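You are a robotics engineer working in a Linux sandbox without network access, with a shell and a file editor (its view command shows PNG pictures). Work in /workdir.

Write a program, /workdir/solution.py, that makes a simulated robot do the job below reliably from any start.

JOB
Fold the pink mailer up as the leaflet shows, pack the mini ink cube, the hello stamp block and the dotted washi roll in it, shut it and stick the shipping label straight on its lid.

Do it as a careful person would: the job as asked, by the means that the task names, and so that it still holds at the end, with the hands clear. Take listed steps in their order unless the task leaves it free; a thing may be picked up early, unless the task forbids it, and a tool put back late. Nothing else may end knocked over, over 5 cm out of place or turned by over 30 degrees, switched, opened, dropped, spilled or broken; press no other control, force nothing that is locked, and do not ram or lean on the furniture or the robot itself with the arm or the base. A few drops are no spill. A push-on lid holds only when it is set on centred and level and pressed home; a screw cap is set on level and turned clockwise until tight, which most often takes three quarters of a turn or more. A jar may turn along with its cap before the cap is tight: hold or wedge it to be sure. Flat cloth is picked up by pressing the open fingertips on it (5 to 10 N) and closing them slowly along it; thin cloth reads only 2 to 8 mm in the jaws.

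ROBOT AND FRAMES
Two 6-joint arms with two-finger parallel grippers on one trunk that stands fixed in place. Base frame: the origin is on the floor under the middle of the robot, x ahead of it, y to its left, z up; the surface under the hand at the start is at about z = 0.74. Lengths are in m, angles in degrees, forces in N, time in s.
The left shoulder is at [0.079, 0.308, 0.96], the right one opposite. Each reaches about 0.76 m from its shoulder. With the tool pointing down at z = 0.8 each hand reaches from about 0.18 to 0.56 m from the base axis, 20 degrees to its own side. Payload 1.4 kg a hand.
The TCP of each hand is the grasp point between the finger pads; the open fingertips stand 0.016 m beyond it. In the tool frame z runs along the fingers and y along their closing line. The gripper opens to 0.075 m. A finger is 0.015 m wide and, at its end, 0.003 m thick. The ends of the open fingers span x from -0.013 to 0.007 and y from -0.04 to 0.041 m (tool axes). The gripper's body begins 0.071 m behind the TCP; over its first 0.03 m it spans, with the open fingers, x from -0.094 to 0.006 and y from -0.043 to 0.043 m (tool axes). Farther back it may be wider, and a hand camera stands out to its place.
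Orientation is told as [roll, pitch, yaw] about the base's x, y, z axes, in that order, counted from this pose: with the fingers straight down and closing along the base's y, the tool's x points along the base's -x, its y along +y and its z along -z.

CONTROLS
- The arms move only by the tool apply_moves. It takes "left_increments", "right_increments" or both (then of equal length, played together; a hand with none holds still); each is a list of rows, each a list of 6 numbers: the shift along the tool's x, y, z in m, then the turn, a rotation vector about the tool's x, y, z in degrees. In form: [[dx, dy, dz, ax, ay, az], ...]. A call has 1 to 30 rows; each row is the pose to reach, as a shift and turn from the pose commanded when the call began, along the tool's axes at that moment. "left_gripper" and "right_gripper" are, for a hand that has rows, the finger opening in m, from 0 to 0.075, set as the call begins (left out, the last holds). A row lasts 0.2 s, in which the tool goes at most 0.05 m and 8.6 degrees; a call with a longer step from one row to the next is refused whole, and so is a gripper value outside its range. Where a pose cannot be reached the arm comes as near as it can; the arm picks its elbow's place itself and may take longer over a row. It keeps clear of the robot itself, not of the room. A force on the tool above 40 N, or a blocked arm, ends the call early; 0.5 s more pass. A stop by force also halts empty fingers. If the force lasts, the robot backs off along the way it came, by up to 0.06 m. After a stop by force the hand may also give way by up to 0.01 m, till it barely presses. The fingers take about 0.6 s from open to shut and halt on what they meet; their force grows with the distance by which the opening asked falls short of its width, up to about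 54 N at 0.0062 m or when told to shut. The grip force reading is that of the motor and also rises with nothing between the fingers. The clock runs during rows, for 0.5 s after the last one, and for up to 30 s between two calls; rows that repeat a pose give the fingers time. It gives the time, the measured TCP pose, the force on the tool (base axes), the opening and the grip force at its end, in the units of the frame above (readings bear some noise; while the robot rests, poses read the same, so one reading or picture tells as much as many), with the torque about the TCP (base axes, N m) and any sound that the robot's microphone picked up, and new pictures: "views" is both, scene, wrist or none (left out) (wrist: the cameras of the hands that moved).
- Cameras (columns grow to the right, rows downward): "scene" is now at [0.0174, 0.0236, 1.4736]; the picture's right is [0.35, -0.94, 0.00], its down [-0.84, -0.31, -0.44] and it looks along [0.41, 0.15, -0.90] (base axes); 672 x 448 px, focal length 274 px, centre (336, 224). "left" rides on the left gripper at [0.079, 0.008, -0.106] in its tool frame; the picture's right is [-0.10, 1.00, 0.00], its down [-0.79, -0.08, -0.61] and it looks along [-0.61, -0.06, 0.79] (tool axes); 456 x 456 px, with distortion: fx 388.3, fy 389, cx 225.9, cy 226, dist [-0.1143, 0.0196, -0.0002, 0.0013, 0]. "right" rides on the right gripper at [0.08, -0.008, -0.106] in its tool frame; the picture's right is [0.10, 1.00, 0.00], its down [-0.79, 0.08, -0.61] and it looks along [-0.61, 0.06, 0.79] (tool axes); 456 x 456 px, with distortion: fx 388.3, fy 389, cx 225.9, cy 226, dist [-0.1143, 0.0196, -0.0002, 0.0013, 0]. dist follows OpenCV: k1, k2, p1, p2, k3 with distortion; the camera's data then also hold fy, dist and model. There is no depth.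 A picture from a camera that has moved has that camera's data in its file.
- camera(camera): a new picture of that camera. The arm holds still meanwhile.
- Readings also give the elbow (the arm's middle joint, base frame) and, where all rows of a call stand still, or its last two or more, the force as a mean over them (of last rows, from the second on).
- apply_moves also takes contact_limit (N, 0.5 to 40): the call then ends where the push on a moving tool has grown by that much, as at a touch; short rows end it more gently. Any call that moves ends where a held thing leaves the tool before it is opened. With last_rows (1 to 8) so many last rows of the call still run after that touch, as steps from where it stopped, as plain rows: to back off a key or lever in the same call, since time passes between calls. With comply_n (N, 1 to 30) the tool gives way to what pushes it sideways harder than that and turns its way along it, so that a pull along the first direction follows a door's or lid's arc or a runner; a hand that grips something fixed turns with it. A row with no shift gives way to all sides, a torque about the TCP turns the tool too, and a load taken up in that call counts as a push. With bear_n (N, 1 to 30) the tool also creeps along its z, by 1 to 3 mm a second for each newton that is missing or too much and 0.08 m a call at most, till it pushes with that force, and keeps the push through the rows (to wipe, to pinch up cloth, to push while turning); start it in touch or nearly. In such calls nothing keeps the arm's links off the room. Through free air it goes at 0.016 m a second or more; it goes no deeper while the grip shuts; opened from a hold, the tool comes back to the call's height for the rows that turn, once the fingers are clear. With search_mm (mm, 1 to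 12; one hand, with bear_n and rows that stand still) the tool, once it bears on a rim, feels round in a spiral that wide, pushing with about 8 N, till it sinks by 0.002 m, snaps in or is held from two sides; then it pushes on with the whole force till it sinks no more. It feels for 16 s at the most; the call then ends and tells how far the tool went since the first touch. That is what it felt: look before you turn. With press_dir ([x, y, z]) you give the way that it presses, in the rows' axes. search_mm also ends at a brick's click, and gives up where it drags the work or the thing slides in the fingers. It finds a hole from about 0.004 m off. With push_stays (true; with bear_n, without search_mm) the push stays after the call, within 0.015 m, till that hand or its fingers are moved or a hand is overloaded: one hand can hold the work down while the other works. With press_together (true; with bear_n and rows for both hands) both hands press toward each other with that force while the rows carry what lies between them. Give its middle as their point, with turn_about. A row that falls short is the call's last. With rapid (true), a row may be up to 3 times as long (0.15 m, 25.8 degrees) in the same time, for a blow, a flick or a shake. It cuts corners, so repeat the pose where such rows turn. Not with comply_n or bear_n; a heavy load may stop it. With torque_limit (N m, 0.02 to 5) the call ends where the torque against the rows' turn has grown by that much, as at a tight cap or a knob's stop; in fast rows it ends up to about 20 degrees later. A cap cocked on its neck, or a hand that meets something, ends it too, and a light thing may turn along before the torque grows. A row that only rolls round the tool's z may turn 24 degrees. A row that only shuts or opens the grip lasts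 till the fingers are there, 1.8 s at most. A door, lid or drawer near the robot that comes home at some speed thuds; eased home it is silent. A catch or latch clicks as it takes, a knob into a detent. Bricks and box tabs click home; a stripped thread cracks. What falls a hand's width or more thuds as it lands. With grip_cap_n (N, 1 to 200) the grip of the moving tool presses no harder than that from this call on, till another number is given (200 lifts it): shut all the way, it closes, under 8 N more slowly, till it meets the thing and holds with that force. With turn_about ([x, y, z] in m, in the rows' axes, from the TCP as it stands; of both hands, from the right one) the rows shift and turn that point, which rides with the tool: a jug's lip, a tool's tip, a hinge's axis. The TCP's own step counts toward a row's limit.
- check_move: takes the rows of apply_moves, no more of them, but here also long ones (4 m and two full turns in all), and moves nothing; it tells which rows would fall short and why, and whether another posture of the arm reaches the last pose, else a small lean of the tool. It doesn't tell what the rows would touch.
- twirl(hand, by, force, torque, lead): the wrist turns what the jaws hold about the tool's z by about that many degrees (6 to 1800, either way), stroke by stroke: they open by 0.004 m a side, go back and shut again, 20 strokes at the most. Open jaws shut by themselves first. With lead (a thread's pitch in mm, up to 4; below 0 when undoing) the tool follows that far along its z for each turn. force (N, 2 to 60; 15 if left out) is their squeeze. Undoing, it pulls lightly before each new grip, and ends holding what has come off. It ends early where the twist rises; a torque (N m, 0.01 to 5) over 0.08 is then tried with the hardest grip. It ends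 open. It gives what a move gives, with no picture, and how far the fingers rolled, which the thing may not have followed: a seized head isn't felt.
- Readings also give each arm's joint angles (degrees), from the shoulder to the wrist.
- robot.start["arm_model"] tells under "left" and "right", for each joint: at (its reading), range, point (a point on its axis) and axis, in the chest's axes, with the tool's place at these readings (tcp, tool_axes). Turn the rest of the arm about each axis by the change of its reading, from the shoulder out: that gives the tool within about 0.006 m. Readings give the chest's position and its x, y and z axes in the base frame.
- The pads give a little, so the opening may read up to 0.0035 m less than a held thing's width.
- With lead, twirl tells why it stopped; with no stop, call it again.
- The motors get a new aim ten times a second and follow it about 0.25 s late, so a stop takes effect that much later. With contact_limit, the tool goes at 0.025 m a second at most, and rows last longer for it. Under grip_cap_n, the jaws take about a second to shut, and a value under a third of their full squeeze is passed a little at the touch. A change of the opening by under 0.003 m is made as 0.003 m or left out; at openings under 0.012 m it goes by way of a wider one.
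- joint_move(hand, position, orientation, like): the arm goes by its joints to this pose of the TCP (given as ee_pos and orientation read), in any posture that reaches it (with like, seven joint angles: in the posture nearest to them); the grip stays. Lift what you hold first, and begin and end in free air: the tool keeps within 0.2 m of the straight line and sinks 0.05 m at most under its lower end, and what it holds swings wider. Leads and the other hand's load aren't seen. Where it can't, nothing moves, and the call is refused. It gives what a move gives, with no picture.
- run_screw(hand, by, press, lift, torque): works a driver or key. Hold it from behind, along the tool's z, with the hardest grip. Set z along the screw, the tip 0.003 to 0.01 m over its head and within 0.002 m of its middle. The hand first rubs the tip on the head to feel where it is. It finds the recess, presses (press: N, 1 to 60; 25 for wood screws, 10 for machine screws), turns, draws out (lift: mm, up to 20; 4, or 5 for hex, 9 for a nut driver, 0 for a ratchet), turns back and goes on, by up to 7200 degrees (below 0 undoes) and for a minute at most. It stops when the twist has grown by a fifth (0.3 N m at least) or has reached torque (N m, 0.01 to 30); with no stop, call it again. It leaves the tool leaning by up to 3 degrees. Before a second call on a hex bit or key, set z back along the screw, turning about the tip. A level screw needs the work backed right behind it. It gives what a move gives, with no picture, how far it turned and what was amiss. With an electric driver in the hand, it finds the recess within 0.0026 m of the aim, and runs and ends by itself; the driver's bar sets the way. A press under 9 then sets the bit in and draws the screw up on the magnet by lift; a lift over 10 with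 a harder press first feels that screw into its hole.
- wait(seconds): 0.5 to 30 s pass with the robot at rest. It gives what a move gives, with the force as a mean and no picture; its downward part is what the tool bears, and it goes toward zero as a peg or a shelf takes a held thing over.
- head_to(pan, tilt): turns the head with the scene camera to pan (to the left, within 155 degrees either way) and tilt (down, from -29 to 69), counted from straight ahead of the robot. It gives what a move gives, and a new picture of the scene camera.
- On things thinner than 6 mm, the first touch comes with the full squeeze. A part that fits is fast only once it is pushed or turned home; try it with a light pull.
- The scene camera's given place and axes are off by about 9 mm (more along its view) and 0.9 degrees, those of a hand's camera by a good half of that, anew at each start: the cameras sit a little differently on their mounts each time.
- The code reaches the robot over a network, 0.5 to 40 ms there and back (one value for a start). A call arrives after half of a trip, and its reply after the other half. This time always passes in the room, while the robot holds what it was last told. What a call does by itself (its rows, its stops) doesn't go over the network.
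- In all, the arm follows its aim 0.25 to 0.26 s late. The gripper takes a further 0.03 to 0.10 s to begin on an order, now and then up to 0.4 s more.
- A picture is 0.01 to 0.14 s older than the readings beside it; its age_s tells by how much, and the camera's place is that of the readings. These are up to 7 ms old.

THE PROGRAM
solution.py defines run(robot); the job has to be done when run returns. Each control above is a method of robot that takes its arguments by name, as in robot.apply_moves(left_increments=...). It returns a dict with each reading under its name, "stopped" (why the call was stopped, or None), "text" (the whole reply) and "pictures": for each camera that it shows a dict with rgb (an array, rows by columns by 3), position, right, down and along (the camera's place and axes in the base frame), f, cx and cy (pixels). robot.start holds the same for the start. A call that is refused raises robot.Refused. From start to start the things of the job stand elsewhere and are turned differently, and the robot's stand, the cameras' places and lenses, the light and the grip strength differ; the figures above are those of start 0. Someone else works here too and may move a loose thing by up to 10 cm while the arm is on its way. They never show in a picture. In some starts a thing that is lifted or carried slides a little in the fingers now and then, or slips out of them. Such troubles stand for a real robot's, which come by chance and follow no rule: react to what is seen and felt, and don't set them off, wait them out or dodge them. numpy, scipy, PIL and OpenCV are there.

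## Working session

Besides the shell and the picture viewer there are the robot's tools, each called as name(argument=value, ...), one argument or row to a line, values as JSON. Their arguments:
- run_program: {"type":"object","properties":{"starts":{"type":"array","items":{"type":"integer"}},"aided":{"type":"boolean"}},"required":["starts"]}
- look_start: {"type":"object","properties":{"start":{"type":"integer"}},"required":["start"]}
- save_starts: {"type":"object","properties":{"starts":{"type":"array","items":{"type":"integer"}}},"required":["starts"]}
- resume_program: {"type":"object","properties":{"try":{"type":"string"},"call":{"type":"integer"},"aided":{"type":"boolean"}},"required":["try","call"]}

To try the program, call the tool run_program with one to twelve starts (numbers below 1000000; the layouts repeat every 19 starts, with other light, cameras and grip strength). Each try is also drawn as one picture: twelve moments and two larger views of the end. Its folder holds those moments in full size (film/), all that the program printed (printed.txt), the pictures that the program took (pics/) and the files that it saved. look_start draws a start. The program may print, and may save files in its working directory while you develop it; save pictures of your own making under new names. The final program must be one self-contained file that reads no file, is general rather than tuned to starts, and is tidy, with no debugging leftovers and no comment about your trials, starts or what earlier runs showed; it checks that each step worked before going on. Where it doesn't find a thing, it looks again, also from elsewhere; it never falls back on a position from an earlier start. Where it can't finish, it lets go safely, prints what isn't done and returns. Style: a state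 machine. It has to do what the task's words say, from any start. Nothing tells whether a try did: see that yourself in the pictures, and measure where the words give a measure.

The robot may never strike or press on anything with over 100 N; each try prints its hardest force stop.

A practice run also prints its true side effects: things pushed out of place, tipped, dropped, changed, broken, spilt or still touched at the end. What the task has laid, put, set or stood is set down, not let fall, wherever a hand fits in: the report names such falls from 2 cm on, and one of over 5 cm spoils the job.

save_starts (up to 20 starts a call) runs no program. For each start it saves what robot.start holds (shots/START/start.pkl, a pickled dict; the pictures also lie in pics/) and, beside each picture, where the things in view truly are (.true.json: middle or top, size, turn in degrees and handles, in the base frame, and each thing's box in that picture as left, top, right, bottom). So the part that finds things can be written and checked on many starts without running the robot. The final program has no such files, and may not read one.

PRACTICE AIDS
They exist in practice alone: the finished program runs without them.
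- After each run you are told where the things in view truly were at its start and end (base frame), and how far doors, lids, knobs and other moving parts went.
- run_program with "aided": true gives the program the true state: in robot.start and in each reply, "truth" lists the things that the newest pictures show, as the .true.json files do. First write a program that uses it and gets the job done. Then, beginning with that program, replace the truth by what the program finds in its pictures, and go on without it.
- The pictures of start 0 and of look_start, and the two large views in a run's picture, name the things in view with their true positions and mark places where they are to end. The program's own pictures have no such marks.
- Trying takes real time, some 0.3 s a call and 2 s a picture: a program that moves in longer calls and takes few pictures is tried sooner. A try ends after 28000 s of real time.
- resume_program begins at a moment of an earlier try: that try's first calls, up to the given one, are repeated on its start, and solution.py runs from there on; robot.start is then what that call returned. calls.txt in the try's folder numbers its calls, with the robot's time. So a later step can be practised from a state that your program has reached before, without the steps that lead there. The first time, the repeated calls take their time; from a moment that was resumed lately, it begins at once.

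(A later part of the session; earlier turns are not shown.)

View /workdir/tmp/m.png

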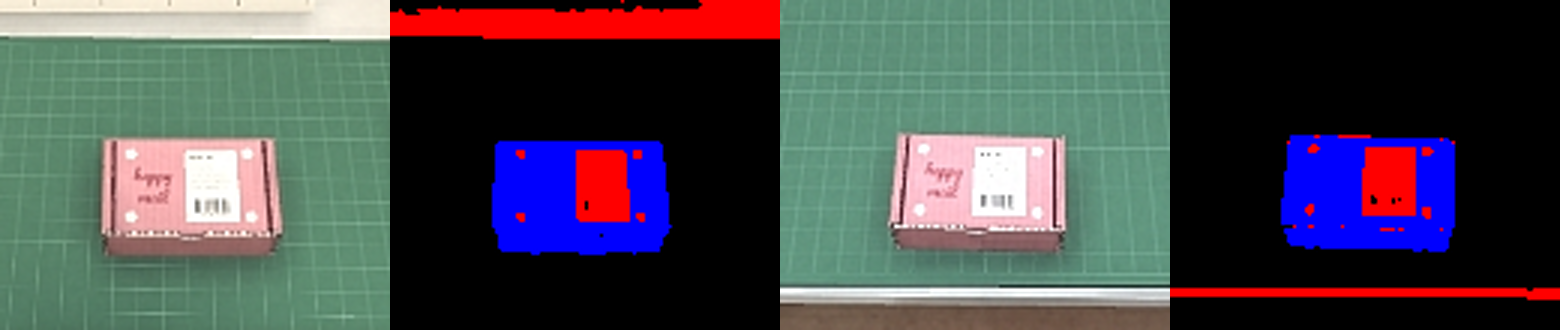

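```bash
cd /workdir && dev/py - <<'E'
from ed import *
redef("    def finish(",'''    def finish(self):
        self.park()
        view, wanted = self.room.look([])[0], self.tracker.box @ frame(LABEL_PLACE)
        pink = redness(view.colours(0.8))

        def contrast(plans):
            inner, outer = (place(wanted, spread_out(self.room.label.outline(grow, -2), plans)) for grow in (-2.5, 2.5))
            return np.tanh(20 * (view.read(pink, outer) - view.read(pink, inner))).mean(axis=1)

        plan = best_plan(contrast, np.zeros(3), 24, 1.5, 15, 1)
        require(contrast(plan[None])[0] > 0.4, "the label is not on the lid")
        require(norm(plan[:2]) < 14 and abs(plan[2]) < 7, "the label is not straight in its place")
        return "done"
''')
E
dev/py - <<'E'
import sys; sys.path.insert(0,'dev')
from mv import *
lab=Thing("shipping label", "white", (75, 50, 75), 180)
for d in sorted(glob.glob('runs/0[789]*')):
    fs=sorted(glob.glob(d+'/f0*white.pkl'))
    if not fs or 'finish' not in open(d+'/log.txt').read(): continue
    try:
        D=pickle.load(open(fs[-1],'rb')); view=unplain(D['view']); tr=tracker_at(d,9999); wanted=tr.box@frame(LABEL_PLACE); pink = redness(view.colours(0.8))
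    except Exception as e: print(d,e); continue
    def contrast(plans):
        inner, outer = (place(wanted, spread_out(lab.outline(grow, -2), plans)) for grow in (-2.5, 2.5))
        return np.tanh(20 * (view.read(pink, outer) - view.read(pink, inner))).mean(axis=1)
    plan = best_plan(contrast, np.zeros(3), 24, 1.5, 15, 1); print(d[5:],view.name,plan,contrast(plan[None]).round(2))
E
W=150 G=find dev/lg 97.159 50 75 | head -12; W=150 G=find dev/lg 97.163 50 75 | head -12;  W=170 dev/lg 97.167 506 540 | grep -v look
```

```text
074_start1 right [-24. -24. -15.] [0.]
079_start101 scene [4.5 1.5 1. ] [0.9]
084_start120 scene [7.5 1.5 0. ] [0.9]
088_start136 scene [0.  1.5 0. ] [0.9]
088_start138 scene [-1.5  0.   0. ] [0.9]
092_start146 scene [ 0.  -1.5  0. ] [0.9]
096_start137 scene [-1.5 -3.   1. ] [0.9]
097_start159 scene [0. 0. 0.] [0.9]
097_start163 scene [-3.  0. -1.] [0.9]
097_start166 scene [0. 3. 0.] [0.9]
097_start167 scene [0. 0. 0.] [0.9]
097_start170 scene [-1.5  0.   1. ] [0.8]
[53] find white s [ 339.4 -292.2    0. ] (array([ 344., -296.,   75.]), -90.0, 0)
[53] find purple s [471.2 123.8 -14.2] (array([482., 121.,   8.]), -74.0, 0)
[53] find teal s [484.  245.    1.9] (array([497., 242.,   9.]), 91.0, 0)
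[53] find tan s [335.4 231.   -1.1] (array([347., 230.,   9.]), -2.0, 0)
[54] find teal s [484.  245.    1.9] (array([497., 242.,   9.]), 91.0, 0)
[56] find teal l [456.4 320.2  -2. ] (array([468., 317.,   9.]), 88.0, 0)
[59] find tan s [335.4 231.   -1.1] (array([347., 230.,   9.]), -2.0, 0)
[62] find tan l [336.  232.2  -1.9] (array([347., 230.,   9.]), -2.0, 0)
[55] find white s [ 375.8 -307.7   -1.7] (array([ 381., -309.,   75.]), -92.0, 0)
[55] find purple s [297.2 297.9 -12.7] (array([300., 301.,   8.]), 8.0, 0)
[55] find teal s [200.9 201.9 -33.6] (array([203., 204.,   9.]), -34.0, 0)
[55] find tan s [416.7 185.   82.9] (array([421., 188.,   9.]), 83.0, 0)
[56] find teal s [200.9 202.  -33.6] (array([203., 204.,   9.]), -34.0, 0)
[58] find teal l NOT FOUND (array([253., 235.,   9.]), -34.0, 0)
[61] find teal s NOT FOUND (array([253., 235.,   9.]), -34.0, 0)
[66] find teal s [250.6 232.3 -34.3] (array([253., 235.,   9.]), -34.0, 0)
[68] find teal l [249.6 233.7 -33.7] (array([253., 235.,   9.]), -34.0, 0)
[506] put_down l[17 7 83] e[-0.5 1.2 -2.3] F[-0 0 1] g47.5/0 W3/2 ro:89
== 506 pack right f0 t=719.7
[508] travel l[18 6 256] e[0.3 -0.5 -3.9] F[-1 0 1] g74.9/0 W3/2 lo:89
[509] travel l[-90 432 200] e[0.3 -0.4 -0.3] F[0 -0 0] g74.9/0 W5/2 lo:90 ro:90
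[510] travel r[-82 -392 201] e[0 -0 0.9] F[0 0 -1] g74.9/0 W3/2 
[511] find purple s [379.3 -51.3  -3.5] (array([389., -52.,  11.]), 0.0, 0)
[511] find purple s [378.1 -51.   -4. ] (array([389., -52.,  11.]), 0.0, 0)
[511] find teal s [198.7 212.2 -44.8] (array([198., 212.,   9.]), 45.0, 0)
[511] find tan s [401.3 294.3  -0.6] (array([402., 296.,   9.]), -180.0, 0)
[512] travel l[-163 269 43] e[-0.4 2.7 1.3] F[-0 -0 -0] g74.9/0 W1/2 
[513] find teal l [197.  212.8 -45.2] (array([198., 212.,   9.]), 45.0, 0)
[514] pick l[-164 269 29] e[0.7 2.3 0.7] F[-0 -0 -0] g62.6/0 W2/2 lo:89 ro:89
[515] pick l[-165 270 7] e[-0.3 2.6 1.4] F[-0 -0 -0] g59.8/0 W3/1 
[519] pick l[-165 267 6] e[-1.1 0 0.7] F[0 0 -0] g41.8/14 W1/1 
[520] carry l[-166 267 14] e[-1.7 0.2 0.2] F[0 0 0] g41.8/14 W2/3 teal:197,212,17,45
[521] carry l[-163 265 30] e[1.4 -2.4 -0.4] F[-0 1 -0] g41.8/15 W2/1 teal:200,210,33,45
[522] carry l[35 270 31] e[-0 2.6 -0.2] F[-1 -1 1] g41.8/14 W2/1 teal:400,212,34,-44
[523] carry l[34 271 9] e[-0.3 3.1 -0.9] F[-1 -1 1] g41.8/15 W3/1 teal:400,212,12,-44
[527] put_down l[32 268 6] e[-2.3 0.7 0.4] F[1 1 -3] g41.8/14 W4/1 teal:398,210,9,-45
[528] put_down l[32 269 6] e[-2.3 1 0.5] F[1 1 -1] g41.8/14 W2/2 
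[529] put_down l[33 268 6] e[-1.9 0.5 0.5] F[1 1 -1] g48.6/0 W2/2 
[530] put_down l[35 266 30] e[0.6 -1.3 1.7] F[1 1 -1] g48.6/0 W2/1 
[531] put_down l[36 267 48] e[1 -0.5 2.4] F[1 0 -1] g48.6/0 W2/3 
[532] find teal l NOT FOUND (array([398., 210.,   9.]), -45.0, 0)
!! pack: the ink cube is not where it was put
== 532 pack right f1 t=754.8
[533] back_off r[-83 -392 201] e[0.1 -0 -0.1] F[0 0 0] g74.9/0 W2/2 lo:90
[534] back_off l[36 266 49] e[0.4 -1 1.2] F[1 1 -1] g48.6/0 W1/2 
[536] travel l[-95 433 201] e[1.1 0.1 0.9] F[-0 -0 -1] g74.9/0 W3/1 ro:90
[538] travel r[-83 -391 199] e[-0.4 1.1 -0.7] F[0 -0 1] g74.9/0 W1/5 
[539] find purple s [379.3 -51.3  -3.5] (array([389., -52.,  11.]), 0.0, 0)
[539] find purple s [378.1 -51.   -4.4] (array([389., -52.,  11.]), 0.0, 0)
[539] find teal s [396.4 209.3 -46.3] (array([398., 210.,   9.]), -45.0, 0)
[539] find tan s [401.3 294.3  -0.6] (array([402., 296.,   9.]), -180.0, 0)
[540] travel l[33 271 41] e[-1.6 -0.3 -0.9] F[0 0 0] g74.9/0 W2/2 
```

```bash
cd /workdir && ls runs/097_start169/pics | head -60 | tr '\n' ' '; dev/py dev/mont.py 5 0.7 $(ls runs/097_start169/pics/*right.png | sed -n 2,11p)
```

```text
000_left.json 000_left.png 000_right.json 000_right.png 000_scene.json 000_scene.png 001_scene.json 001_scene.png 002_scene.json 002_scene.png 007_scene.json 007_scene.png 013_left.json 013_left.png 015_left.json 015_left.png 018_left.json 018_left.png 020_left.json 020_left.png 023_left.json 023_left.png 025_left.json 025_left.png 028_left.json 028_left.png 030_left.json 030_left.png 033_left.json 033_left.png 035_left.json 035_left.png 039_right.json 039_right.png 042_right.json 042_right.png 044_right.json 044_right.png 047_right.json 047_right.png 049_right.json 049_right.png 052_right.json 052_right.png 054_right.json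 054_right.png 057_right.json 057_right.png 059_right.json 059_right.png 062_right.json 062_right.png 071_left.json 071_left.png 074_left.json 074_left.png 076_left.json 076_left.png 079_left.json 079_left.png (638, 1595, 3)
```

View /workdir/tmp/m.png

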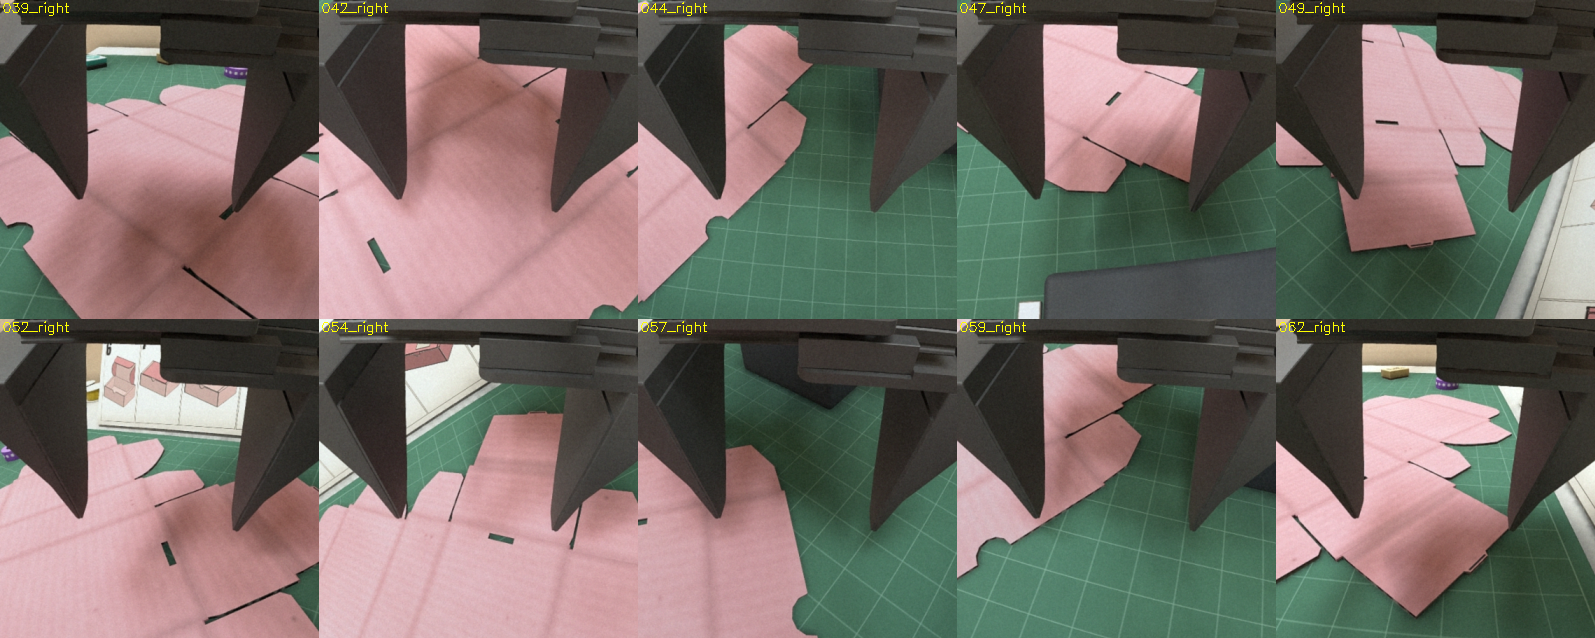

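```bash
cd /workdir && sed -n 140,251p src/40_tracker.py | grep -n -A22 "def fit_fingertips"; cat > tmp/ft.py <<'E'
import sys,json,glob; sys.path.insert(0,'dev')
from lib import *
def load(f):
    j=json.load(open(f[:-4]+'.json')); j=j.get('camera',j) if isinstance(j.get('camera'),dict) else j
    j['rgb']=cv2.imread(f)[...,::-1]; return View(f.split('_')[-1][:-4],j,None,None,None)
if __name__=='__main__':
  views=[load(f) for f in sorted(glob.glob('runs/097_start169/pics/*right.png'))[1:11]]
  view = views[0]
  bright = np.sort([v.colours(0.6).max(axis=2) for v in views], axis=0)[-2]
  to_camera = view.pose @ inverse(CAMERA_MOUNT[view.name])
  across, along = np.meshgrid(np.arange(20, 60, 0.1), np.arange(-22, 18, 0.1)); ims=[]
  for s in (1, -1):
        grid = view.project(place(to_camera, np.stack([np.full_like(across, 6), s * across, along], axis=-1)))
        patch = sample(bright, grid)
        level = (np.percentile(patch[:60], 8) + np.percentile(patch[100:], 60)) / 2
        _, labels = cv2.connectedComponents((patch < level).astype(np.uint8))
        finger = labels == np.bincount(labels[0][labels[0] > 0]).argmax()
        end = np.flatnonzero(finger.sum(axis=1) > 4).max(); print(level,end,finger[end-30].sum()); ims+=[patch,finger*255]
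  cv2.imwrite('tmp/m.png',np.hstack(ims).astype(np.uint8))
E
dev/py tmp/ft.py
```

```text
95:    def fit_fingertips(self, view, pixels):
96-        """Ties a hand's camera to its fingers."""
97-        before, firmness = self.state.copy(), np.linalg.inv(self.cover)
98-        at = ARM_AT[view.name] + 17
99-        for _ in range(3):
100-            points = np.repeat(place(self.chain(view.name, view).pose, FINGERTIP_CORNERS), 2, axis=0)
101-            miss, rows, _, _ = self.rows_for(view, points, np.tile(np.eye(2), (2, 1)), np.repeat(pixels, 2, axis=0))
102-            rows[:, :at] = rows[:, at + 6:] = 0
103-            weight = firmness + rows.T @ rows / 0.6 ** 2
104-            self.state += np.linalg.solve(weight, firmness @ (before - self.state) + rows.T @ miss / 0.6 ** 2)
105-        self.cover = np.linalg.inv(weight)
106-
107-    def agreement(self):
108-        """The share of the rim in sight that the last pictures showed in its place."""
109-        shown = sum((np.abs(edges.miss) < (1.2 if edges.view.name == "scene" else 3)).sum() for edges in self.edges)
110-        return shown / max(sum(edges.expected for edges in self.edges), 20)
111-
112-
141.39278 399 54
122.16311 397 44
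```

View /workdir/tmp/m.png

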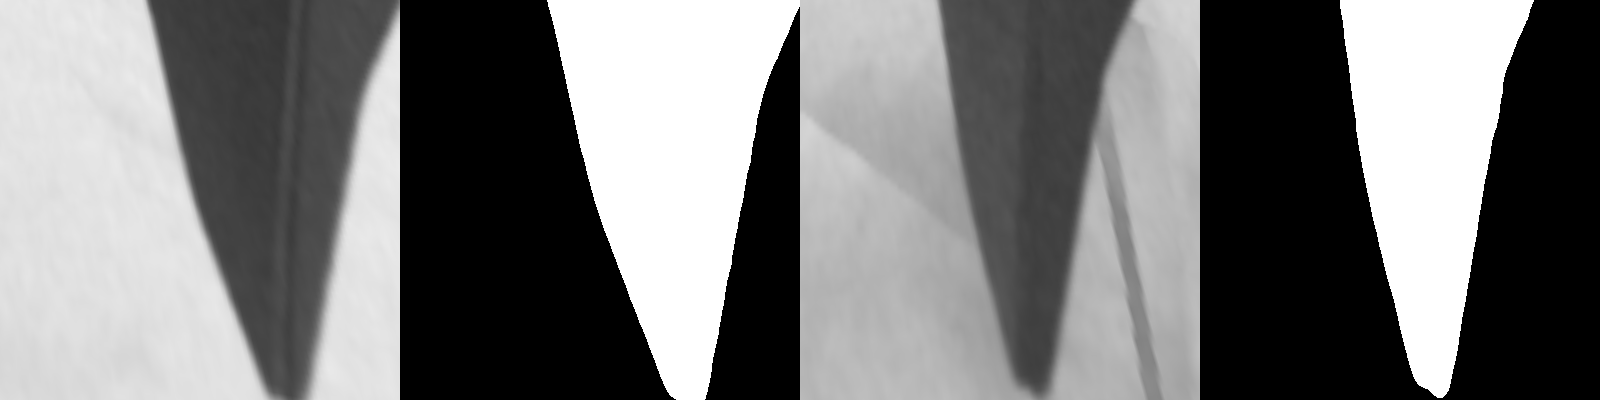

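```bash
cd /workdir && cp dev/lib.py tmp/oldlib.py && dev/py - <<'E'
from ed import *
sub("np.arange(20, 60, 0.1), np.arange(-22, 18, 0.1))","np.arange(12, 72, 0.1), np.arange(-36, 44, 0.1))")
sub("    item.pose = pose\n    require(room.sees(item, room.body.view(hand))","    item.pose = pose\n    room.body.grip(hand, OPEN)\n    require(room.sees(item, room.body.view(hand))")
E
dev/py dev/build.py lib; dev/py - <<'E'
import sys; sys.path.insert(0,'tmp')
from ft import *
import oldlib
for d in sorted(glob.glob('runs/097*')):
  for h in HANDS:
    views=[load(f) for f in sorted(glob.glob(d+f'/pics/*{h}.png'))[1:11]]
    a,b=find_fingertips(views),oldlib.find_fingertips(views); print(d[5:],h,a.ravel(),None if b is None else np.abs(a-b).max().round(2))
E
```

```text
097_start159 left [326.5 167.9 114.3 186.1] 0.71
097_start159 right [319.4 184.3 120.2 168. ] 0.28
097_start163 left [312.7 174.4 111.7 191.4] 0.0
097_start163 right [311.4 192.6 109.2 177.5] 0.0
097_start166 left [339.9 172.5 117.8 193. ] 0.28
097_start166 right [331.2 180.6 120.4 162.2] 0.12
097_start167 left [334.9 170.9 118.  190. ] 0.3
097_start167 right [321.  192.9 123.5 177.6] 0.14
097_start168 left [330.4 162.7 122.8 180.8] 0.0
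097_start168 right [352.7 193.3 130.5 174.2] 0.0
097_start169 left [335.2 175.5 116.7 193.9] 0.28
097_start169 right [342.9 170.5 117.9 152. ] None
097_start170 left [330.8 177.9 123.1 194.9] 0.0
097_start170 right [322.7 173.7 113.3 157.7] 0.24
```

```bash
cd /workdir && sed -i 's/, jolts=1//' src/58_strokes.py && dev/py - <<'E'
from ed import *
sub('''    def send(self, commands, grips=None, jolts=0, **options):
        """Plays lists of commanded poses, one a row. Card that slides in the fingers only interrupts them, and so do
        the given number of jolts to the resting hand, as from card that snaps into place."""
        to_tcp = frame(-TIP_BEYOND_TCP * EZ)
        excuses = 6 * ["left the tool"] + jolts * [f"({hand} hand): the force" for hand in HANDS if hand not in commands]
''','''    def send(self, commands, grips=None, **options):
        """Plays lists of commanded poses, one a row. Card that slides in the fingers only interrupts them, and so does
        one jolt to a hand that holds the mailer down, as from card that snaps into place."""
        to_tcp = frame(-TIP_BEYOND_TCP * EZ)
        holding = [hand for hand, arm in self.arms.items() if hand not in commands and norm(arm.push) > 10]
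        excuses = 6 * ["left the tool"] + [f"({hand} hand): the force" for hand in holding]
''')
sub("        self.holds = None\n\n    def axes","        self.holds, self.at_work = None, False\n\n    def axes")
sub('''        self.let_go()
        self.room.travel(self.name, self.world(pose), gap)
''','''        self.let_go()
        self.room.travel(self.name, self.world(pose), gap)
        self.at_work = False

    def park(self):
        self.travel(self.local(self.room.parked[self.name]), OPEN)
''')
sub('''        for name, hand in self.hands.items():
            hand.let_go()
            self.room.park(name)
''','''        for hand in self.hands.values():
            hand.park()
''')
sub('''    def go(self, *poses, push=(0, 0, 0), **options):
''','''    def go(self, *poses, push=(0, 0, 0), **options):
        self.at_work = True
''')
sub('''        self.let_go()
        self.go(self.local(self.body.pose(self.name)))
        if norm(card_points(self.tracker.panels()) - self.body.pose(self.name)[:3, 3]).min() < 25:
            self.go(self.here() @ frame(-45 * EZ), speed=40)
        self.body.arms[self.name].in_step = False
''','''        caught = self.at_work and not self.holds
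        self.let_go()
        self.at_work, here = False, self.body.pose(self.name)
        self.body.move(self.name, here)
        if caught or norm(card_points(self.tracker.panels()) - here[:3, 3]).min() < 25:
            self.body.move(self.name, here @ frame(-48 * EZ), speed=40)
        self.body.arms[self.name].in_step = False
''')
sub('''            for crease in bent or {}:
                tracker.find_angle(views, crease)
''','''                if "back" not in tracker.locked:
                    tracker.find_angle(views, "back")
            for crease in bent or {}:
                tracker.find_angle(views, crease)
''')
E
grep -n "holds" dev/*.py | grep -v "^dev/lib" | cut -c1-220; sed -n 140,152p src/40_tracker.py
```

```text
dev/harness.py:71:    return dict(tr=plain(job.tracker),arms=plain(job.body.arms),mat=r.mat,poses=[t.pose for t in(r.label,*r.items)],holds={n:h.holds for n,h in job.hands.items()},worker=job.worker.name,
dev/harness.py:76:    for n,h in job.hands.items(): h.holds=d['holds'][n]
dev/x_wing.py:2:    job=restore(robot); hand=job.worker; job.helper.holds='pinch'
            for index, poses in enumerate(trials):
                face = CARD * (place(inverse(poses[crease]), eye)[2] > 0)
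                inner, outer = (place(poses[crease], np.insert(rim[:, :2] + way * rim[:, 2:], 2, face, axis=1))
                                for way in (-2.5, 2.5))
                step = np.tanh(np.abs(view.read(light, inner) - view.read(light, outer)) / 0.15)
                shown = (view.read(evidence, inner) > 0.5) & (view.read(np.abs(evidence), outer) > 0.99)
                score[index] += (step * shown * (first_hit(still, eye, inner) > 0.99)).mean()
        self.expect(crease, angles[score.argmax()], 3)

    def find_edges(self, view, images, reach):
        """Searches across each visible piece of rim for the step from card to what lies behind it."""
        red, tint, pink, hidden = images
        poses, eye = self.panels(), view.pose[:3, 3]
```

```bash
cd /workdir && dev/py dev/build.py dev fail=6 from=97.168:120 until=stand_ear
```

```text
(no output)
```

resume_program(
  try="097_start168",
  call=120,
  aided=true,
)

```text
start 168: the program ran to its end; ended at 228 s after 35 calls; force stops 0; side effects: km box is still touched; picture: runs/098_start168/film.png
truly, at the start (base frame, m): pink mailer middle [0.437, 0.053, 0.75], turned 154.0 degrees; mini ink cube middle [0.251, 0.228, 0.758], turned 41.0 degrees; pink mailer inside top [0.435, 0.049, 0.752], turned 154.0 degrees; hello stamp block middle [0.445, 0.405, 0.758], turned 101.0 degrees; dotted washi roll middle [0.523, 0.264, 0.757], turned -74.0 degrees; shipping label middle [0.428, -0.281, 0.824], turned -92.0 degrees; pink mailer right lid wing middle [0.287, -0.047, 0.75], turned to 0.0 degrees (shut 90.0, open 0.0); pink mailer right back ear middle [0.311, 0.029, 0.75], turned to 0.0 degrees (shut 90.0, open 0.0); pink mailer lid middle [0.369, -0.086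, 0.75], turned to -0.0 degrees (shut 90.0, open 0.0); pink mailer back wall middle [0.402, -0.017, 0.75], turned to -0.0 degrees (shut 90.0, open 0.0); pink mailer right front ear middle [0.378, 0.167, 0.75], turned to -0.0 degrees (shut 90.0, open 0.0); pink mailer right outer wall middle [0.338, 0.101, 0.75], turned to 0.0 degrees (shut 90.0, open 0.0); pink mailer right wall top middle [0.311, 0.114, 0.75], turned to -0.0 degrees (shut 90.0, open 0.0); pink mailer tuck flap middle [0.337, -0.151, 0.75], turned to -0.0 degrees (shut 90.0, open 0.0); pink mailer right inner wall middle [0.285, 0.127, 0.75], turned to -0.0 degrees (shut 90.0, open 0.0); green project mat middle [0.421, 0.034, 0.744], turned -92.0 degrees
truly, at the end (base frame, m): pink mailer middle [0.352, 0.035, 0.75], turned -92.0 degrees; mini ink cube middle [0.396, 0.32, 0.758], turned 91.0 degrees; pink mailer inside top [0.356, 0.035, 0.752], turned -92.0 degrees; hello stamp block middle [0.445, 0.405, 0.758], turned 101.0 degrees; dotted washi roll middle [0.512, 0.277, 0.757], turned -72.0 degrees; shipping label middle [0.428, -0.281, 0.824], turned -92.0 degrees; pink mailer right outer wall middle [0.348, -0.075, 0.751], turned to 0.1 degrees (shut 90.0, open 0.0); pink mailer left lid wing middle [0.495, 0.121, 0.804], turned to 0.0 degrees (shut 90.0, open 0.0); green project mat middle [0.421, 0.034, 0.744], turned -92.0 degrees; pink mailer back wall middle [0.426, 0.032, 0.764], turned to 30.9 degrees (shut 90.0, open 0.0); pink mailer right back ear middle [0.422, -0.07, 0.763], turned to 0.1 degrees (shut 90.0, open 0.0); pink mailer right wall top middle [0.348, -0.105, 0.751], turned to 0.0 degrees (shut 90.0, open 0.0); pink mailer front wall middle [0.274, 0.037, 0.751],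 turned to 0.0 degrees (shut 90.0, open 0.0); pink mailer right front ear middle [0.272, -0.065, 0.751], turned to 0.1 degrees (shut 90.0, open 0.0); pink mailer tuck flap middle [0.553, 0.028, 0.843], turned to 1.4 degrees (shut 90.0, open 0.0); pink mailer right inner wall middle [0.347, -0.134, 0.751], turned to 0.0 degrees (shut 90.0, open 0.0)
truly, parts that move: pink mailer right lid wing turns from 90 (shut) to 0 (open) degrees: 0 at the start, 0 to 0 on the way, 0 at the end; pink mailer right back ear turns from 90 (shut) to 0 (open) degrees: 0 at the start, 0 to 0.1 on the way, 0.1 at the end; pink mailer lid turns from 90 (shut) to 0 (open) degrees: -0 at the start, -0 to 11.6 on the way, 1.5 at the end; pink mailer back wall turns from 90 (shut) to 0 (open) degrees: -0 at the start, -0 to 72.6 on the way, 30.9 at the end; pink mailer right front ear turns from 90 (shut) to 0 (open) degrees: -0 at the start, -0 to 0.1 on the way, 0.1 at the end; pink mailer right outer wall turns from 90 (shut) to 0 (open) degrees: 0 at the start, 0 to 0.1 on the way, 0.1 at the end; pink mailer right wall top turns from 90 (shut) to 0 (open) degrees: -0 at the start, -0 to -0 on the way, 0 at the end; pink mailer tuck flap turns from 90 (shut) to 0 (open) degrees: -0 at the start, -0 to 1.8 on the way, 1.4 at the end
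```

```bash
cd /workdir && W=200 dev/lg 98 146 175
```

```text
[147] look ls box [355.1  33.4  -1.8] T351,35,-1 agr 0.90 0/256 front=-1(0) back=14(15) lid=1(-0) lo=-1 lt=-1 li=-1
[148] lift_lid l[221 53 14] e[-3.6 0.3 -3.1] F[0 0 0] g0.0/34 W3/25 
[149] lift_lid l[94 39 159] e[-2.1 1.1 -6.4] F[-0 -0 1] g0.0/34 W2/26 back:73 lid:10 flap:2 :T352,35,-2
[150] swing_lid l[226 53 77] e[14.5 13.2 7.4] F[-1 -2 -1] g0.0/33 W4/26 back:32 lid:2
[151] swing_lid l[211 90 75] e[-1 0.4 -4.4] F[-0 0 1] g0.0/33 W3/26 back:31 flap:1
[154] look lrs box [356.   33.1  -2.2] T352,35,-2 agr 0.76 0/29/253 front=-2(0) back=28~2(31) lid=1 flap=-0(1) lo=-2
== 154 square_up left f0 t=227.5
== 154 END stand_ear t=227.5
[155] end W3/26 front:0 back:31 flap:1 lw:0 ro:0 rt:0 ri:0 rfe:0 rbe:0 :T352,35,-2 teal:396,320,9,91 tan:445,405,9,101 purple:512,277,8,-72 white:428,-281,75,-92
```

```bash
cd /workdir && ls shots/10 shots/10/pics; ls runs | grep -E "start(10|29|48|67|86|105|124|143)$"; dev/py dev/mont.py 3 1.0 shots/10/pics/*.png
```

```text
shots/10:
pics
start.pkl

shots/10/pics:
000_left.json
000_left.png
000_left.true.json
000_right.json
000_right.png
000_right.true.json
000_scene.json
000_scene.png
000_scene.true.json
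(456, 2016, 3)
```

look_start(
  start=10,
)

```text
time: 0.0
left_ee_pos: [0.2742, 0.0014, 0.966]
left_orientation: [0.0, -0.6, -0.3]
left_wrist_force: [-0.8, 0.9, -0.1]
left_ft_torque: [0.01, 0.0, -0.02]
left_finger_gap: 0.0749
left_grasp_force: 0.1
left_joint angles: [49.4, 27.3, 0.0, 73.6, 78.6, 90.5, 49.1]
left_elbow: [0.152, 0.1931, 1.195]
right_ee_pos: [0.3111, -0.4666, 0.9641]
right_orientation: [-0.1, -0.2, -0.3]
right_wrist_force: [-0.1, -0.2, 0.5]
right_ft_torque: [-0.01, 0.01, 0.02]
right_finger_gap: 0.0749
right_grasp_force: 0.1
right_joint angles: [-29.5, 14.4, 0.0, 91.8, 73.5, 90.0, -29.2]
right_elbow: [0.135, -0.3419, 1.216]
chest position: [-0.0002, 0.0, 0.96]
chest axes: [[1.0, 0.0, 0.0], [0.0, 1.0, 0.0], [0.0, 0.0, 1.0]]
head pan, tilt: [-38.1, 56.8]
pictures: runs/099_start10/pics/000_scene.png, runs/099_start10/pics/000_right.png, runs/099_start10/pics/000_left.png
```

```bash
cd /workdir && dev/py - <<'E'
import sys; sys.path.insert(0,'tmp')
from ft import *
v=load('shots/10/pics/000_scene.png'); im=cv2.resize(np.ascontiguousarray(v.rgb),None,fx=2,fy=2,interpolation=cv2.INTER_CUBIC)
mat=lying(249,-266,-45)
def line(P,col):
    p=(v.project(P)+.5)*2; cv2.polylines(im,[p.astype(np.int32)],False,col,1)
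for s in (1,-1):
    line(place(mat,[(x,s*568,0) for x in range(-300,461,20)]+[(460,s*568,z) for z in range(0,521,20)]+[(x,s*568,520) for x in range(460,-300,-20)]),(255,0,0))
line(place(mat,[(240,-215,0),(240,215,0),(378,215,258),(378,-215,258),(240,-215,0)]),(0,0,255))
cv2.imwrite('tmp/m.png',im[...,::-1])
E
```

```text
(no output)
```

View /workdir/tmp/m.png

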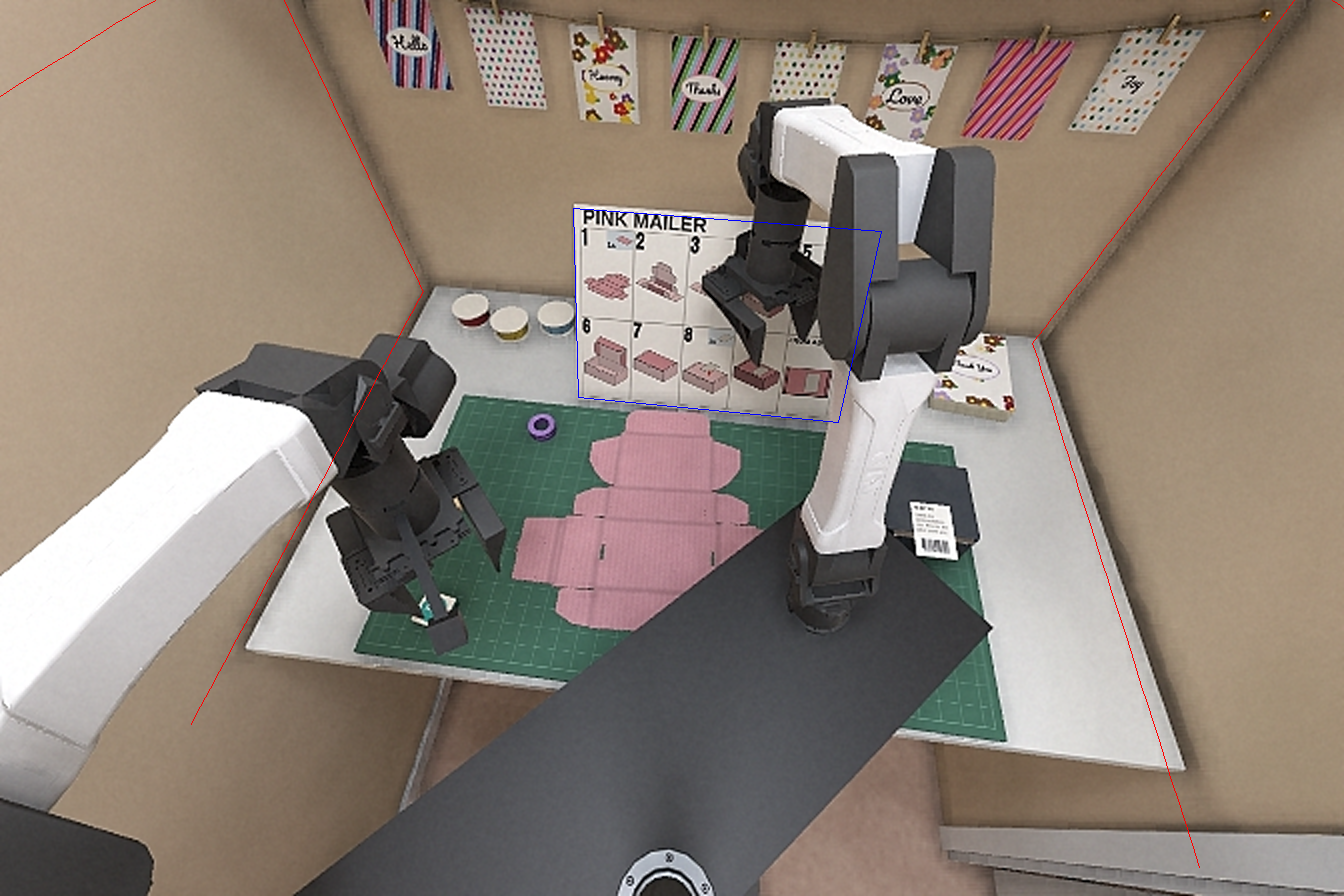

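```bash
cd /workdir && cat > dev/scan10.py <<'E'
import dry,lib,sys,builtins; from lib import *
lead=sys.argv[1]
if lead=='left': lib.leading_hand=lambda r:'left'
import os; os.environ['UNTIL']='take_label'
job=dry.dry(10 if lead=='right' else 1); REC=list(dry.REC)
os.environ['UNTIL']='make_room'; job=dry.dry(10); room=job.room; b=job.body
fx=room.fixed; m=place(inverse(room.mat),fx); plate=(fx[:,0]<153)&(fx[:,2]>54)&(np.abs(fx[:,1])<426)&(np.abs(m[:,1])<560)
parts={'plate':fx[plate],'wall':fx[m[:,1]>560],'leaf':fx[(m[:,0]>232)&(np.abs(m[:,1])<560)]}
P=[]
for n,h,ps,g in REC:
    for p in ps:
        if not any(h==h2 and max(apart(p,p2)[0]/12,apart(p,p2)[1]/5)<1 for _,h2,p2,_ in P[-60:]): P.append((n,h,p,g))
builtins.print(len(P))
def ev(x,y,a):
    B=lying(x,y,a); W={}
    for n,h,p,g in P:
        q,r=solve_arm(h,B@p)
        if r<3: q,r=b.joints_for(h,B@p)
        ch=Chain(h,q); v={'room':r}; w=place(inverse(room.mat),ch.points[4])
        if ch.points[4][0]<340 or ch.pose[0,3]<300: v['plate']=clearance(h,ch,g,parts['plate'])
        if w[1]>400: v['wall']=clearance(h,ch,g,parts['wall'])
        if w[0]>130: v['leaf']=clearance(h,ch,g,parts['leaf'])
        for k in v: W[k]=min(W.get(k,(99,'')),(round(v[k]),n.split('/')[1][:14]+h[0]))
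    return W
for a in (-5,-12,-19):
  for x,y in ((345,-70),(345,-90),(360,-70),(360,-90),(375,-90)):
    builtins.print(x,y,a,' '.join(f'{k} {v[0]} {v[1]}' for k,v in sorted(ev(x,y,a).items())),flush=True)
E
dev/py dev/scan10.py right | cut -c1-200 > tmp/d1.txt & dev/py dev/scan10.py left | cut -c1-200 > tmp/d2.txt; wait; tail -16 tmp/d1.txt; tail -16 tmp/d2.txt
```

```text
220
345 -70 -5 leaf 12 bend_back_wallr plate 3 carryr room 8 carryr wall -8 fold_wingl
345 -90 -5 leaf 2 bend_back_wallr plate 2 carryr room 7 fold_tuck_flapr wall 3 fold_wingl
360 -70 -5 leaf 6 bend_back_wallr plate 12 carryr room 11 fold_tuck_flapr wall -18 fold_wingl
360 -90 -5 leaf -4 bend_back_wallr plate 12 carryr room 10 fold_tuck_flapr wall -3 fold_wingl
375 -90 -5 leaf -12 bend_back_wallr plate 23 carryr room 13 fold_tuck_flapr wall -13 fold_wingl
345 -70 -12 leaf 22 swing_lidr plate -9 carryr room 3 carryr wall -14 fold_wingl
345 -90 -12 leaf 9 swing_lidr plate -8 carryr room 3 carryr wall 0 fold_wingl
360 -70 -12 leaf 13 swing_lidr plate 0 carryr room 6 carryr wall -19 fold_wingl
360 -90 -12 leaf 6 bend_back_wallr plate -1 carryr room 6 carryr wall -11 fold_wingl
375 -90 -12 leaf -6 swing_lidr plate 11 carryr room -1 fold_wingl wall -16 fold_wingl
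345 -70 -19 leaf 13 swing_lidr plate -13 carryr room -2 carryr wall -13 fold_wingl
345 -90 -19 leaf 6 swing_lidr plate -12 carryr room -3 tuck_back_earl wall -2 fold_wingl
360 -70 -19 leaf 6 swing_lidr plate -10 carryr room -9 tuck_back_earl wall -17 fold_wingl
360 -90 -19 leaf 0 swing_lidr plate -11 carryr room -18 tuck_back_earl wall -9 fold_wingl
375 -90 -19 leaf -6 swing_lidr plate -2 carryr room -32 tuck_back_earl wall -14 fold_wingl
219
345 -70 -5 leaf 16 tuck_back_earr plate 11 raise_side_walr room -11 pry_lidl wall -34 carryl
345 -90 -5 leaf 6 tuck_back_earr plate 9 raise_side_walr room -22 pry_lidl wall -30 carryl
360 -70 -5 leaf 11 tuck_back_earr plate 21 raise_side_walr room -23 pry_lidl wall -32 carryl
360 -90 -5 leaf 0 tuck_back_earr plate 21 raise_side_walr room -34 pry_lidl wall -35 carryl
375 -90 -5 leaf -7 tuck_back_earr plate 30 carryl room -46 pry_lidl wall -36 carryl
345 -70 -12 leaf 25 tuck_back_earr plate -1 raise_side_walr room -26 pry_lidl wall -37 carryl
345 -90 -12 leaf 15 tuck_back_earr plate -1 raise_side_walr room -38 pry_lidl wall -30 carryl
360 -70 -12 leaf 21 tuck_back_earr plate 7 raise_side_walr room -38 pry_lidl wall -35 carryl
360 -90 -12 leaf 9 tuck_back_earr plate 9 raise_side_walr room -50 pry_lidl wall -28 carryl
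375 -90 -12 leaf 2 tuck_back_earr plate 18 raise_side_walr room -61 pry_lidl wall -32 carryl
345 -70 -19 leaf 30 fold_wingr plate -7 raise_side_walr room -41 pry_lidl wall -28 carryl
345 -90 -19 leaf 23 tuck_back_earr plate -9 raise_side_walr room -52 pry_lidl wall -25 carryl
360 -70 -19 leaf 30 fold_wingr plate -1 raise_side_walr room -52 pry_lidl wall -27 carryl
360 -90 -19 leaf 20 tuck_back_earr plate -1 raise_side_walr room -64 pry_lidl wall -30 carryl
375 -90 -19 leaf 15 tuck_back_earr plate 10 raise_side_walr room -76 pry_lidl wall -31 carryl
```

```bash
cd /workdir && dev/py - <<'E'
import sys; sys.path.insert(0,'dev')
from mv import *
ims=[]
for r in ('097_start170','097_start159'):
    f=sorted(glob.glob(f'runs/{r}/f0*white.pkl'))[-1]; D=pickle.load(open(f,'rb')); v=unplain(D['view']); mat=D['a'][1]
    S=2.4; im=cv2.resize(np.ascontiguousarray(v.rgb),None,fx=S,fy=S,interpolation=cv2.INTER_CUBIC)
    def line(P,col):
        p=(v.project(place(mat,P))+.5)*S; cv2.polylines(im,[p.astype(np.int32)],False,col,1)
    for Y,col in ((568,(255,0,0)),(600,(0,0,255))):
      for s in (1,-1):
        line([(x,s*Y,0) for x in range(-200,461,20)],col); line([(x,s*Y,-749) for x in range(-700,100,20)],col)
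    ims.append(im[:900,:800]); print(plan_of(mat))
cv2.imwrite('tmp/m.png',np.hstack(ims)[...,::-1])
E
```

```text
[521.    6.5  -0.3]
[317.  16.   0.]
```

View /workdir/tmp/m.png

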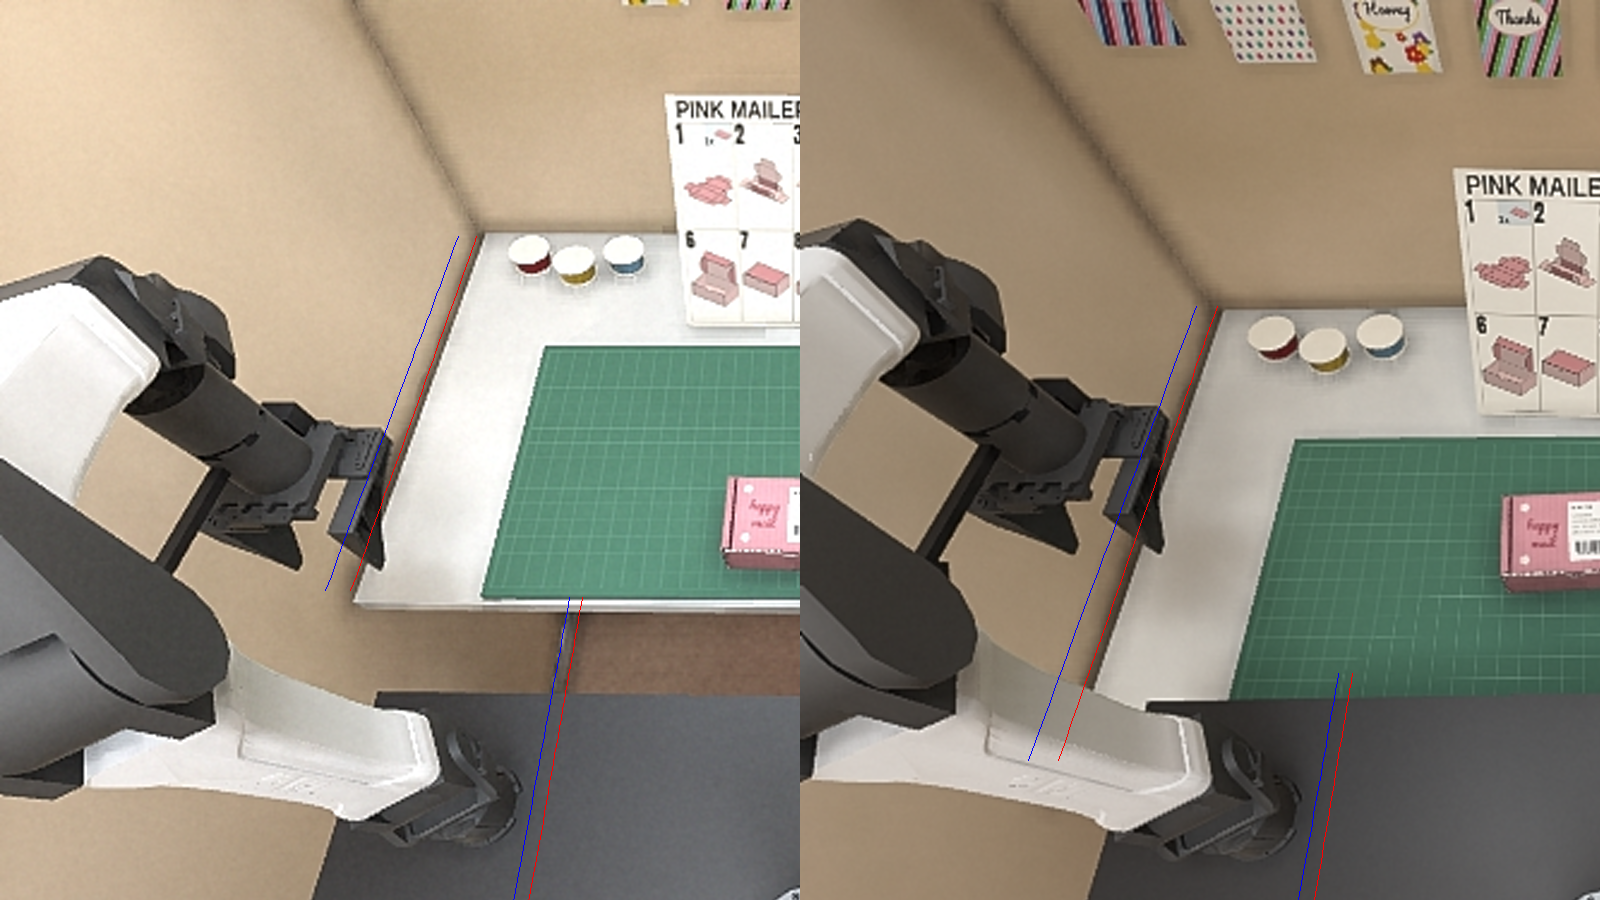

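```bash
cd /workdir && dev/py - <<'E'
from ed import *
sub("BOOTH_WALLS = 568.0","BOOTH_WALLS = 578.0")
sub("""                 norm(spread_out(fingers, plans)[:, -1] - SHOULDER[leading_hand(room)]) - 595]""",
"""                 norm(spread_out(fingers, plans)[:, -1] - SHOULDER[leading_hand(room)]) - 595,
                 np.abs(place(inverse(room.mat), plans * (1, 1, 0))[:, 1]) + 380 - BOOTH_WALLS]""")
E
dev/py dev/build.py lib; dev/py dev/dry.py 10; cat > tmp/s.py <<'E'
import sys,os; sys.path.insert(0,'dev')
import dry,lib,builtins; from lib import *
os.environ['UNTIL']='make_room'; job=dry.dry(10); room=job.room; b=job.body; label=room.label
plate=skin([lattice(*BASE_PLATE)],10); feeder=skin([place(label.pose,lattice(*FEEDER))],6)
for pitch in (30,40,50,62,75):
  for side in (1,-1):
    o=[]
    for h in range(-30,121,15):
        p=label.pose@label_grip((-24,0,label.height+2),side,h,pitch); q,r=solve_arm('right',p); ch=Chain('right',q)
        o.append(f'{h}:{r:.0f}/{clearance("right",ch,20,plate):.0f}' if r>-10 else '-')
    builtins.print(pitch,side,' '.join(o))
E
dev/py tmp/s.py
```

```text
10 purple[ 293 -463 -75 ] tan[ 228 -500 45 ] teal[ 228 -415 180 ] drag[ 362 -100 -11 ] teal[ 403 -353 -180 ] teal[ 403 -353 -180 ] teal[ 403 -353 -180 ] teal[ 403 -353 -180 ] teal[ 403 -353 -180 ] teal[ 403 -353 -180 ] teal[ 403 -353 -180 ] teal[ 403 -353 -180 ] teal[ 403 -353 -180 ] teal[ 403 -353 -180 ] teal[ 403 -353 -180 ] teal[ 403 -353 -180 ] teal[ 403 -353 -180 ] teal[ 403 -353 -180 ] teal[ 403 -353 -180 ] !! pack: this is getting nowhere | raise_lid/swing_lid> r-leaf -13, raise_lid/swing_lid r-leaf -8, stand_ear/stand_front_ear r-plate 8, stand_back/bend_back_wall_over r-leaf -1, first_back_ear/tuck_back_ear> r-leaf 1, first_back_ear/tuck_back_ear r-leaf -0, side_wall/raise_side_wall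 r-plate 11, side_wall/roll_side_wall r-CMDplate 13, side_wall/click_side_wall r-CMDplate 14, pack/put_aside> r-plate 8 52s
10  |  0s
30 1 - -15:-8/-27 0:-2/-13 15:4/-10 30:10/-10 45:3/7 60:-8/29 - - - -
30 -1 - - - - 30:-9/-24 45:-7/-12 60:-5/-7 - - - -
40 1 -30:-6/-16 -15:-2/-15 0:3/-12 15:8/-1 30:13/3 45:8/8 60:-5/30 - - - -
40 -1 - - - - - - - - - - -
50 1 -30:-1/-13 -15:6/-13 0:9/-7 15:12/4 30:16/13 45:11/20 60:-2/30 - - - -
50 -1 - - - - - - - - - - -
62 1 -30:2/-12 -15:15/-11 0:18/-3 15:19/9 30:21/22 45:13/30 60:-0/30 - - - -
62 -1 -30:-9/-19 - - - - - - - - - -
75 1 -30:7/-10 -15:19/-3 0:28/7 15:27/17 30:26/26 45:14/30 60:0/30 - - - -
75 -1 -30:-4/-14 - - - - - - - - - -
```

```bash
cd /workdir && cat > tmp/s.py <<'E'
import sys,os; sys.path.insert(0,'dev')
import dry,lib,builtins; from lib import *
os.environ['UNTIL']='make_room'; job=dry.dry(10); room=job.room; b=job.body; label=room.label
plate=skin([lattice(*BASE_PLATE)],10); feeder=skin([place(label.pose,lattice(*FEEDER))],6)
for h in (20,28,35,42,48):
    o=[]; st=(1,h); u=polar(h)
    for x,up,g in ((-58,62,30),(-40,20,30),(-32,0,30),(-19,0,30),(-10,80,0)):
        p=label.pose@label_grip((-21+(x+21)*u[0],(x+21)*u[1],label.height+up),*st); q,r=b.joints_for('right',p); ch=Chain('right',q)
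        o.append(f'{r:.0f}/{clearance("right",ch,g,plate):.0f}/{clearance("right",b.chain("right",q),g,feeder):.0f}')
    for B in ((355,-88,-9),(355,-88,-30)):
      o.append('|')
      for a in ((53,50),(53,0),(10,0),(10,0,52)):
        q,r=solve_arm('right',lying(*B)@laying(st,*a)); o.append(f'{r:.0f}')
    builtins.print(h,' '.join(o),q.round())
E
dev/py tmp/s.py; ls runs/097_start166/pics | tail -32 | tr '\n' ' '
```

```text
10  |  0s
20 7/16/30 10/5/27 12/6/8 14/10/7 17/30/30 | -1 -1 -4 -14 | -31 -31 -37 -53 [ 66.   8. 156.  -4. 130. 171.]
28 10/21/30 13/15/26 14/15/7 16/15/7 13/30/30 | 3 3 1 -8 | -24 -24 -29 -44 [ 64.   8. 165. -26. 127. 162.]
35 4/26/30 14/22/25 16/17/6 18/17/7 7/30/30 | 6 6 4 -4 | -19 -19 -23 -37 [ 60.  15. 171. -49. 122. 155.]
42 3/30/30 8/28/24 12/19/6 15/21/6 3/30/30 | 9 9 6 -4 | -15 -15 -19 -30 [ 56.  29. 176. -76. 116. 148.]
48 3/30/30 3/30/22 7/26/4 9/23/4 3/30/30 | 10 10 8 -8 | -12 -12 -15 -25 [  52.   46.  177. -101.  109.  143.]
647_scene.json 647_scene.png 653_right.json 653_right.png 664_scene.json 664_scene.png 665_left.json 665_left.png 666_right.json 666_right.png 667_scene.json 667_scene.png 672_left.json 672_left.png 673_right.json 673_right.png 674_scene.json 674_scene.png 681_left.json 681_left.png 682_scene.json 682_scene.png 699_right.json 699_right.png 700_scene.json 700_scene.png 722_scene.json 722_scene.png 723_scene.json 723_scene.png 724_scene.json 724_scene.png 
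```

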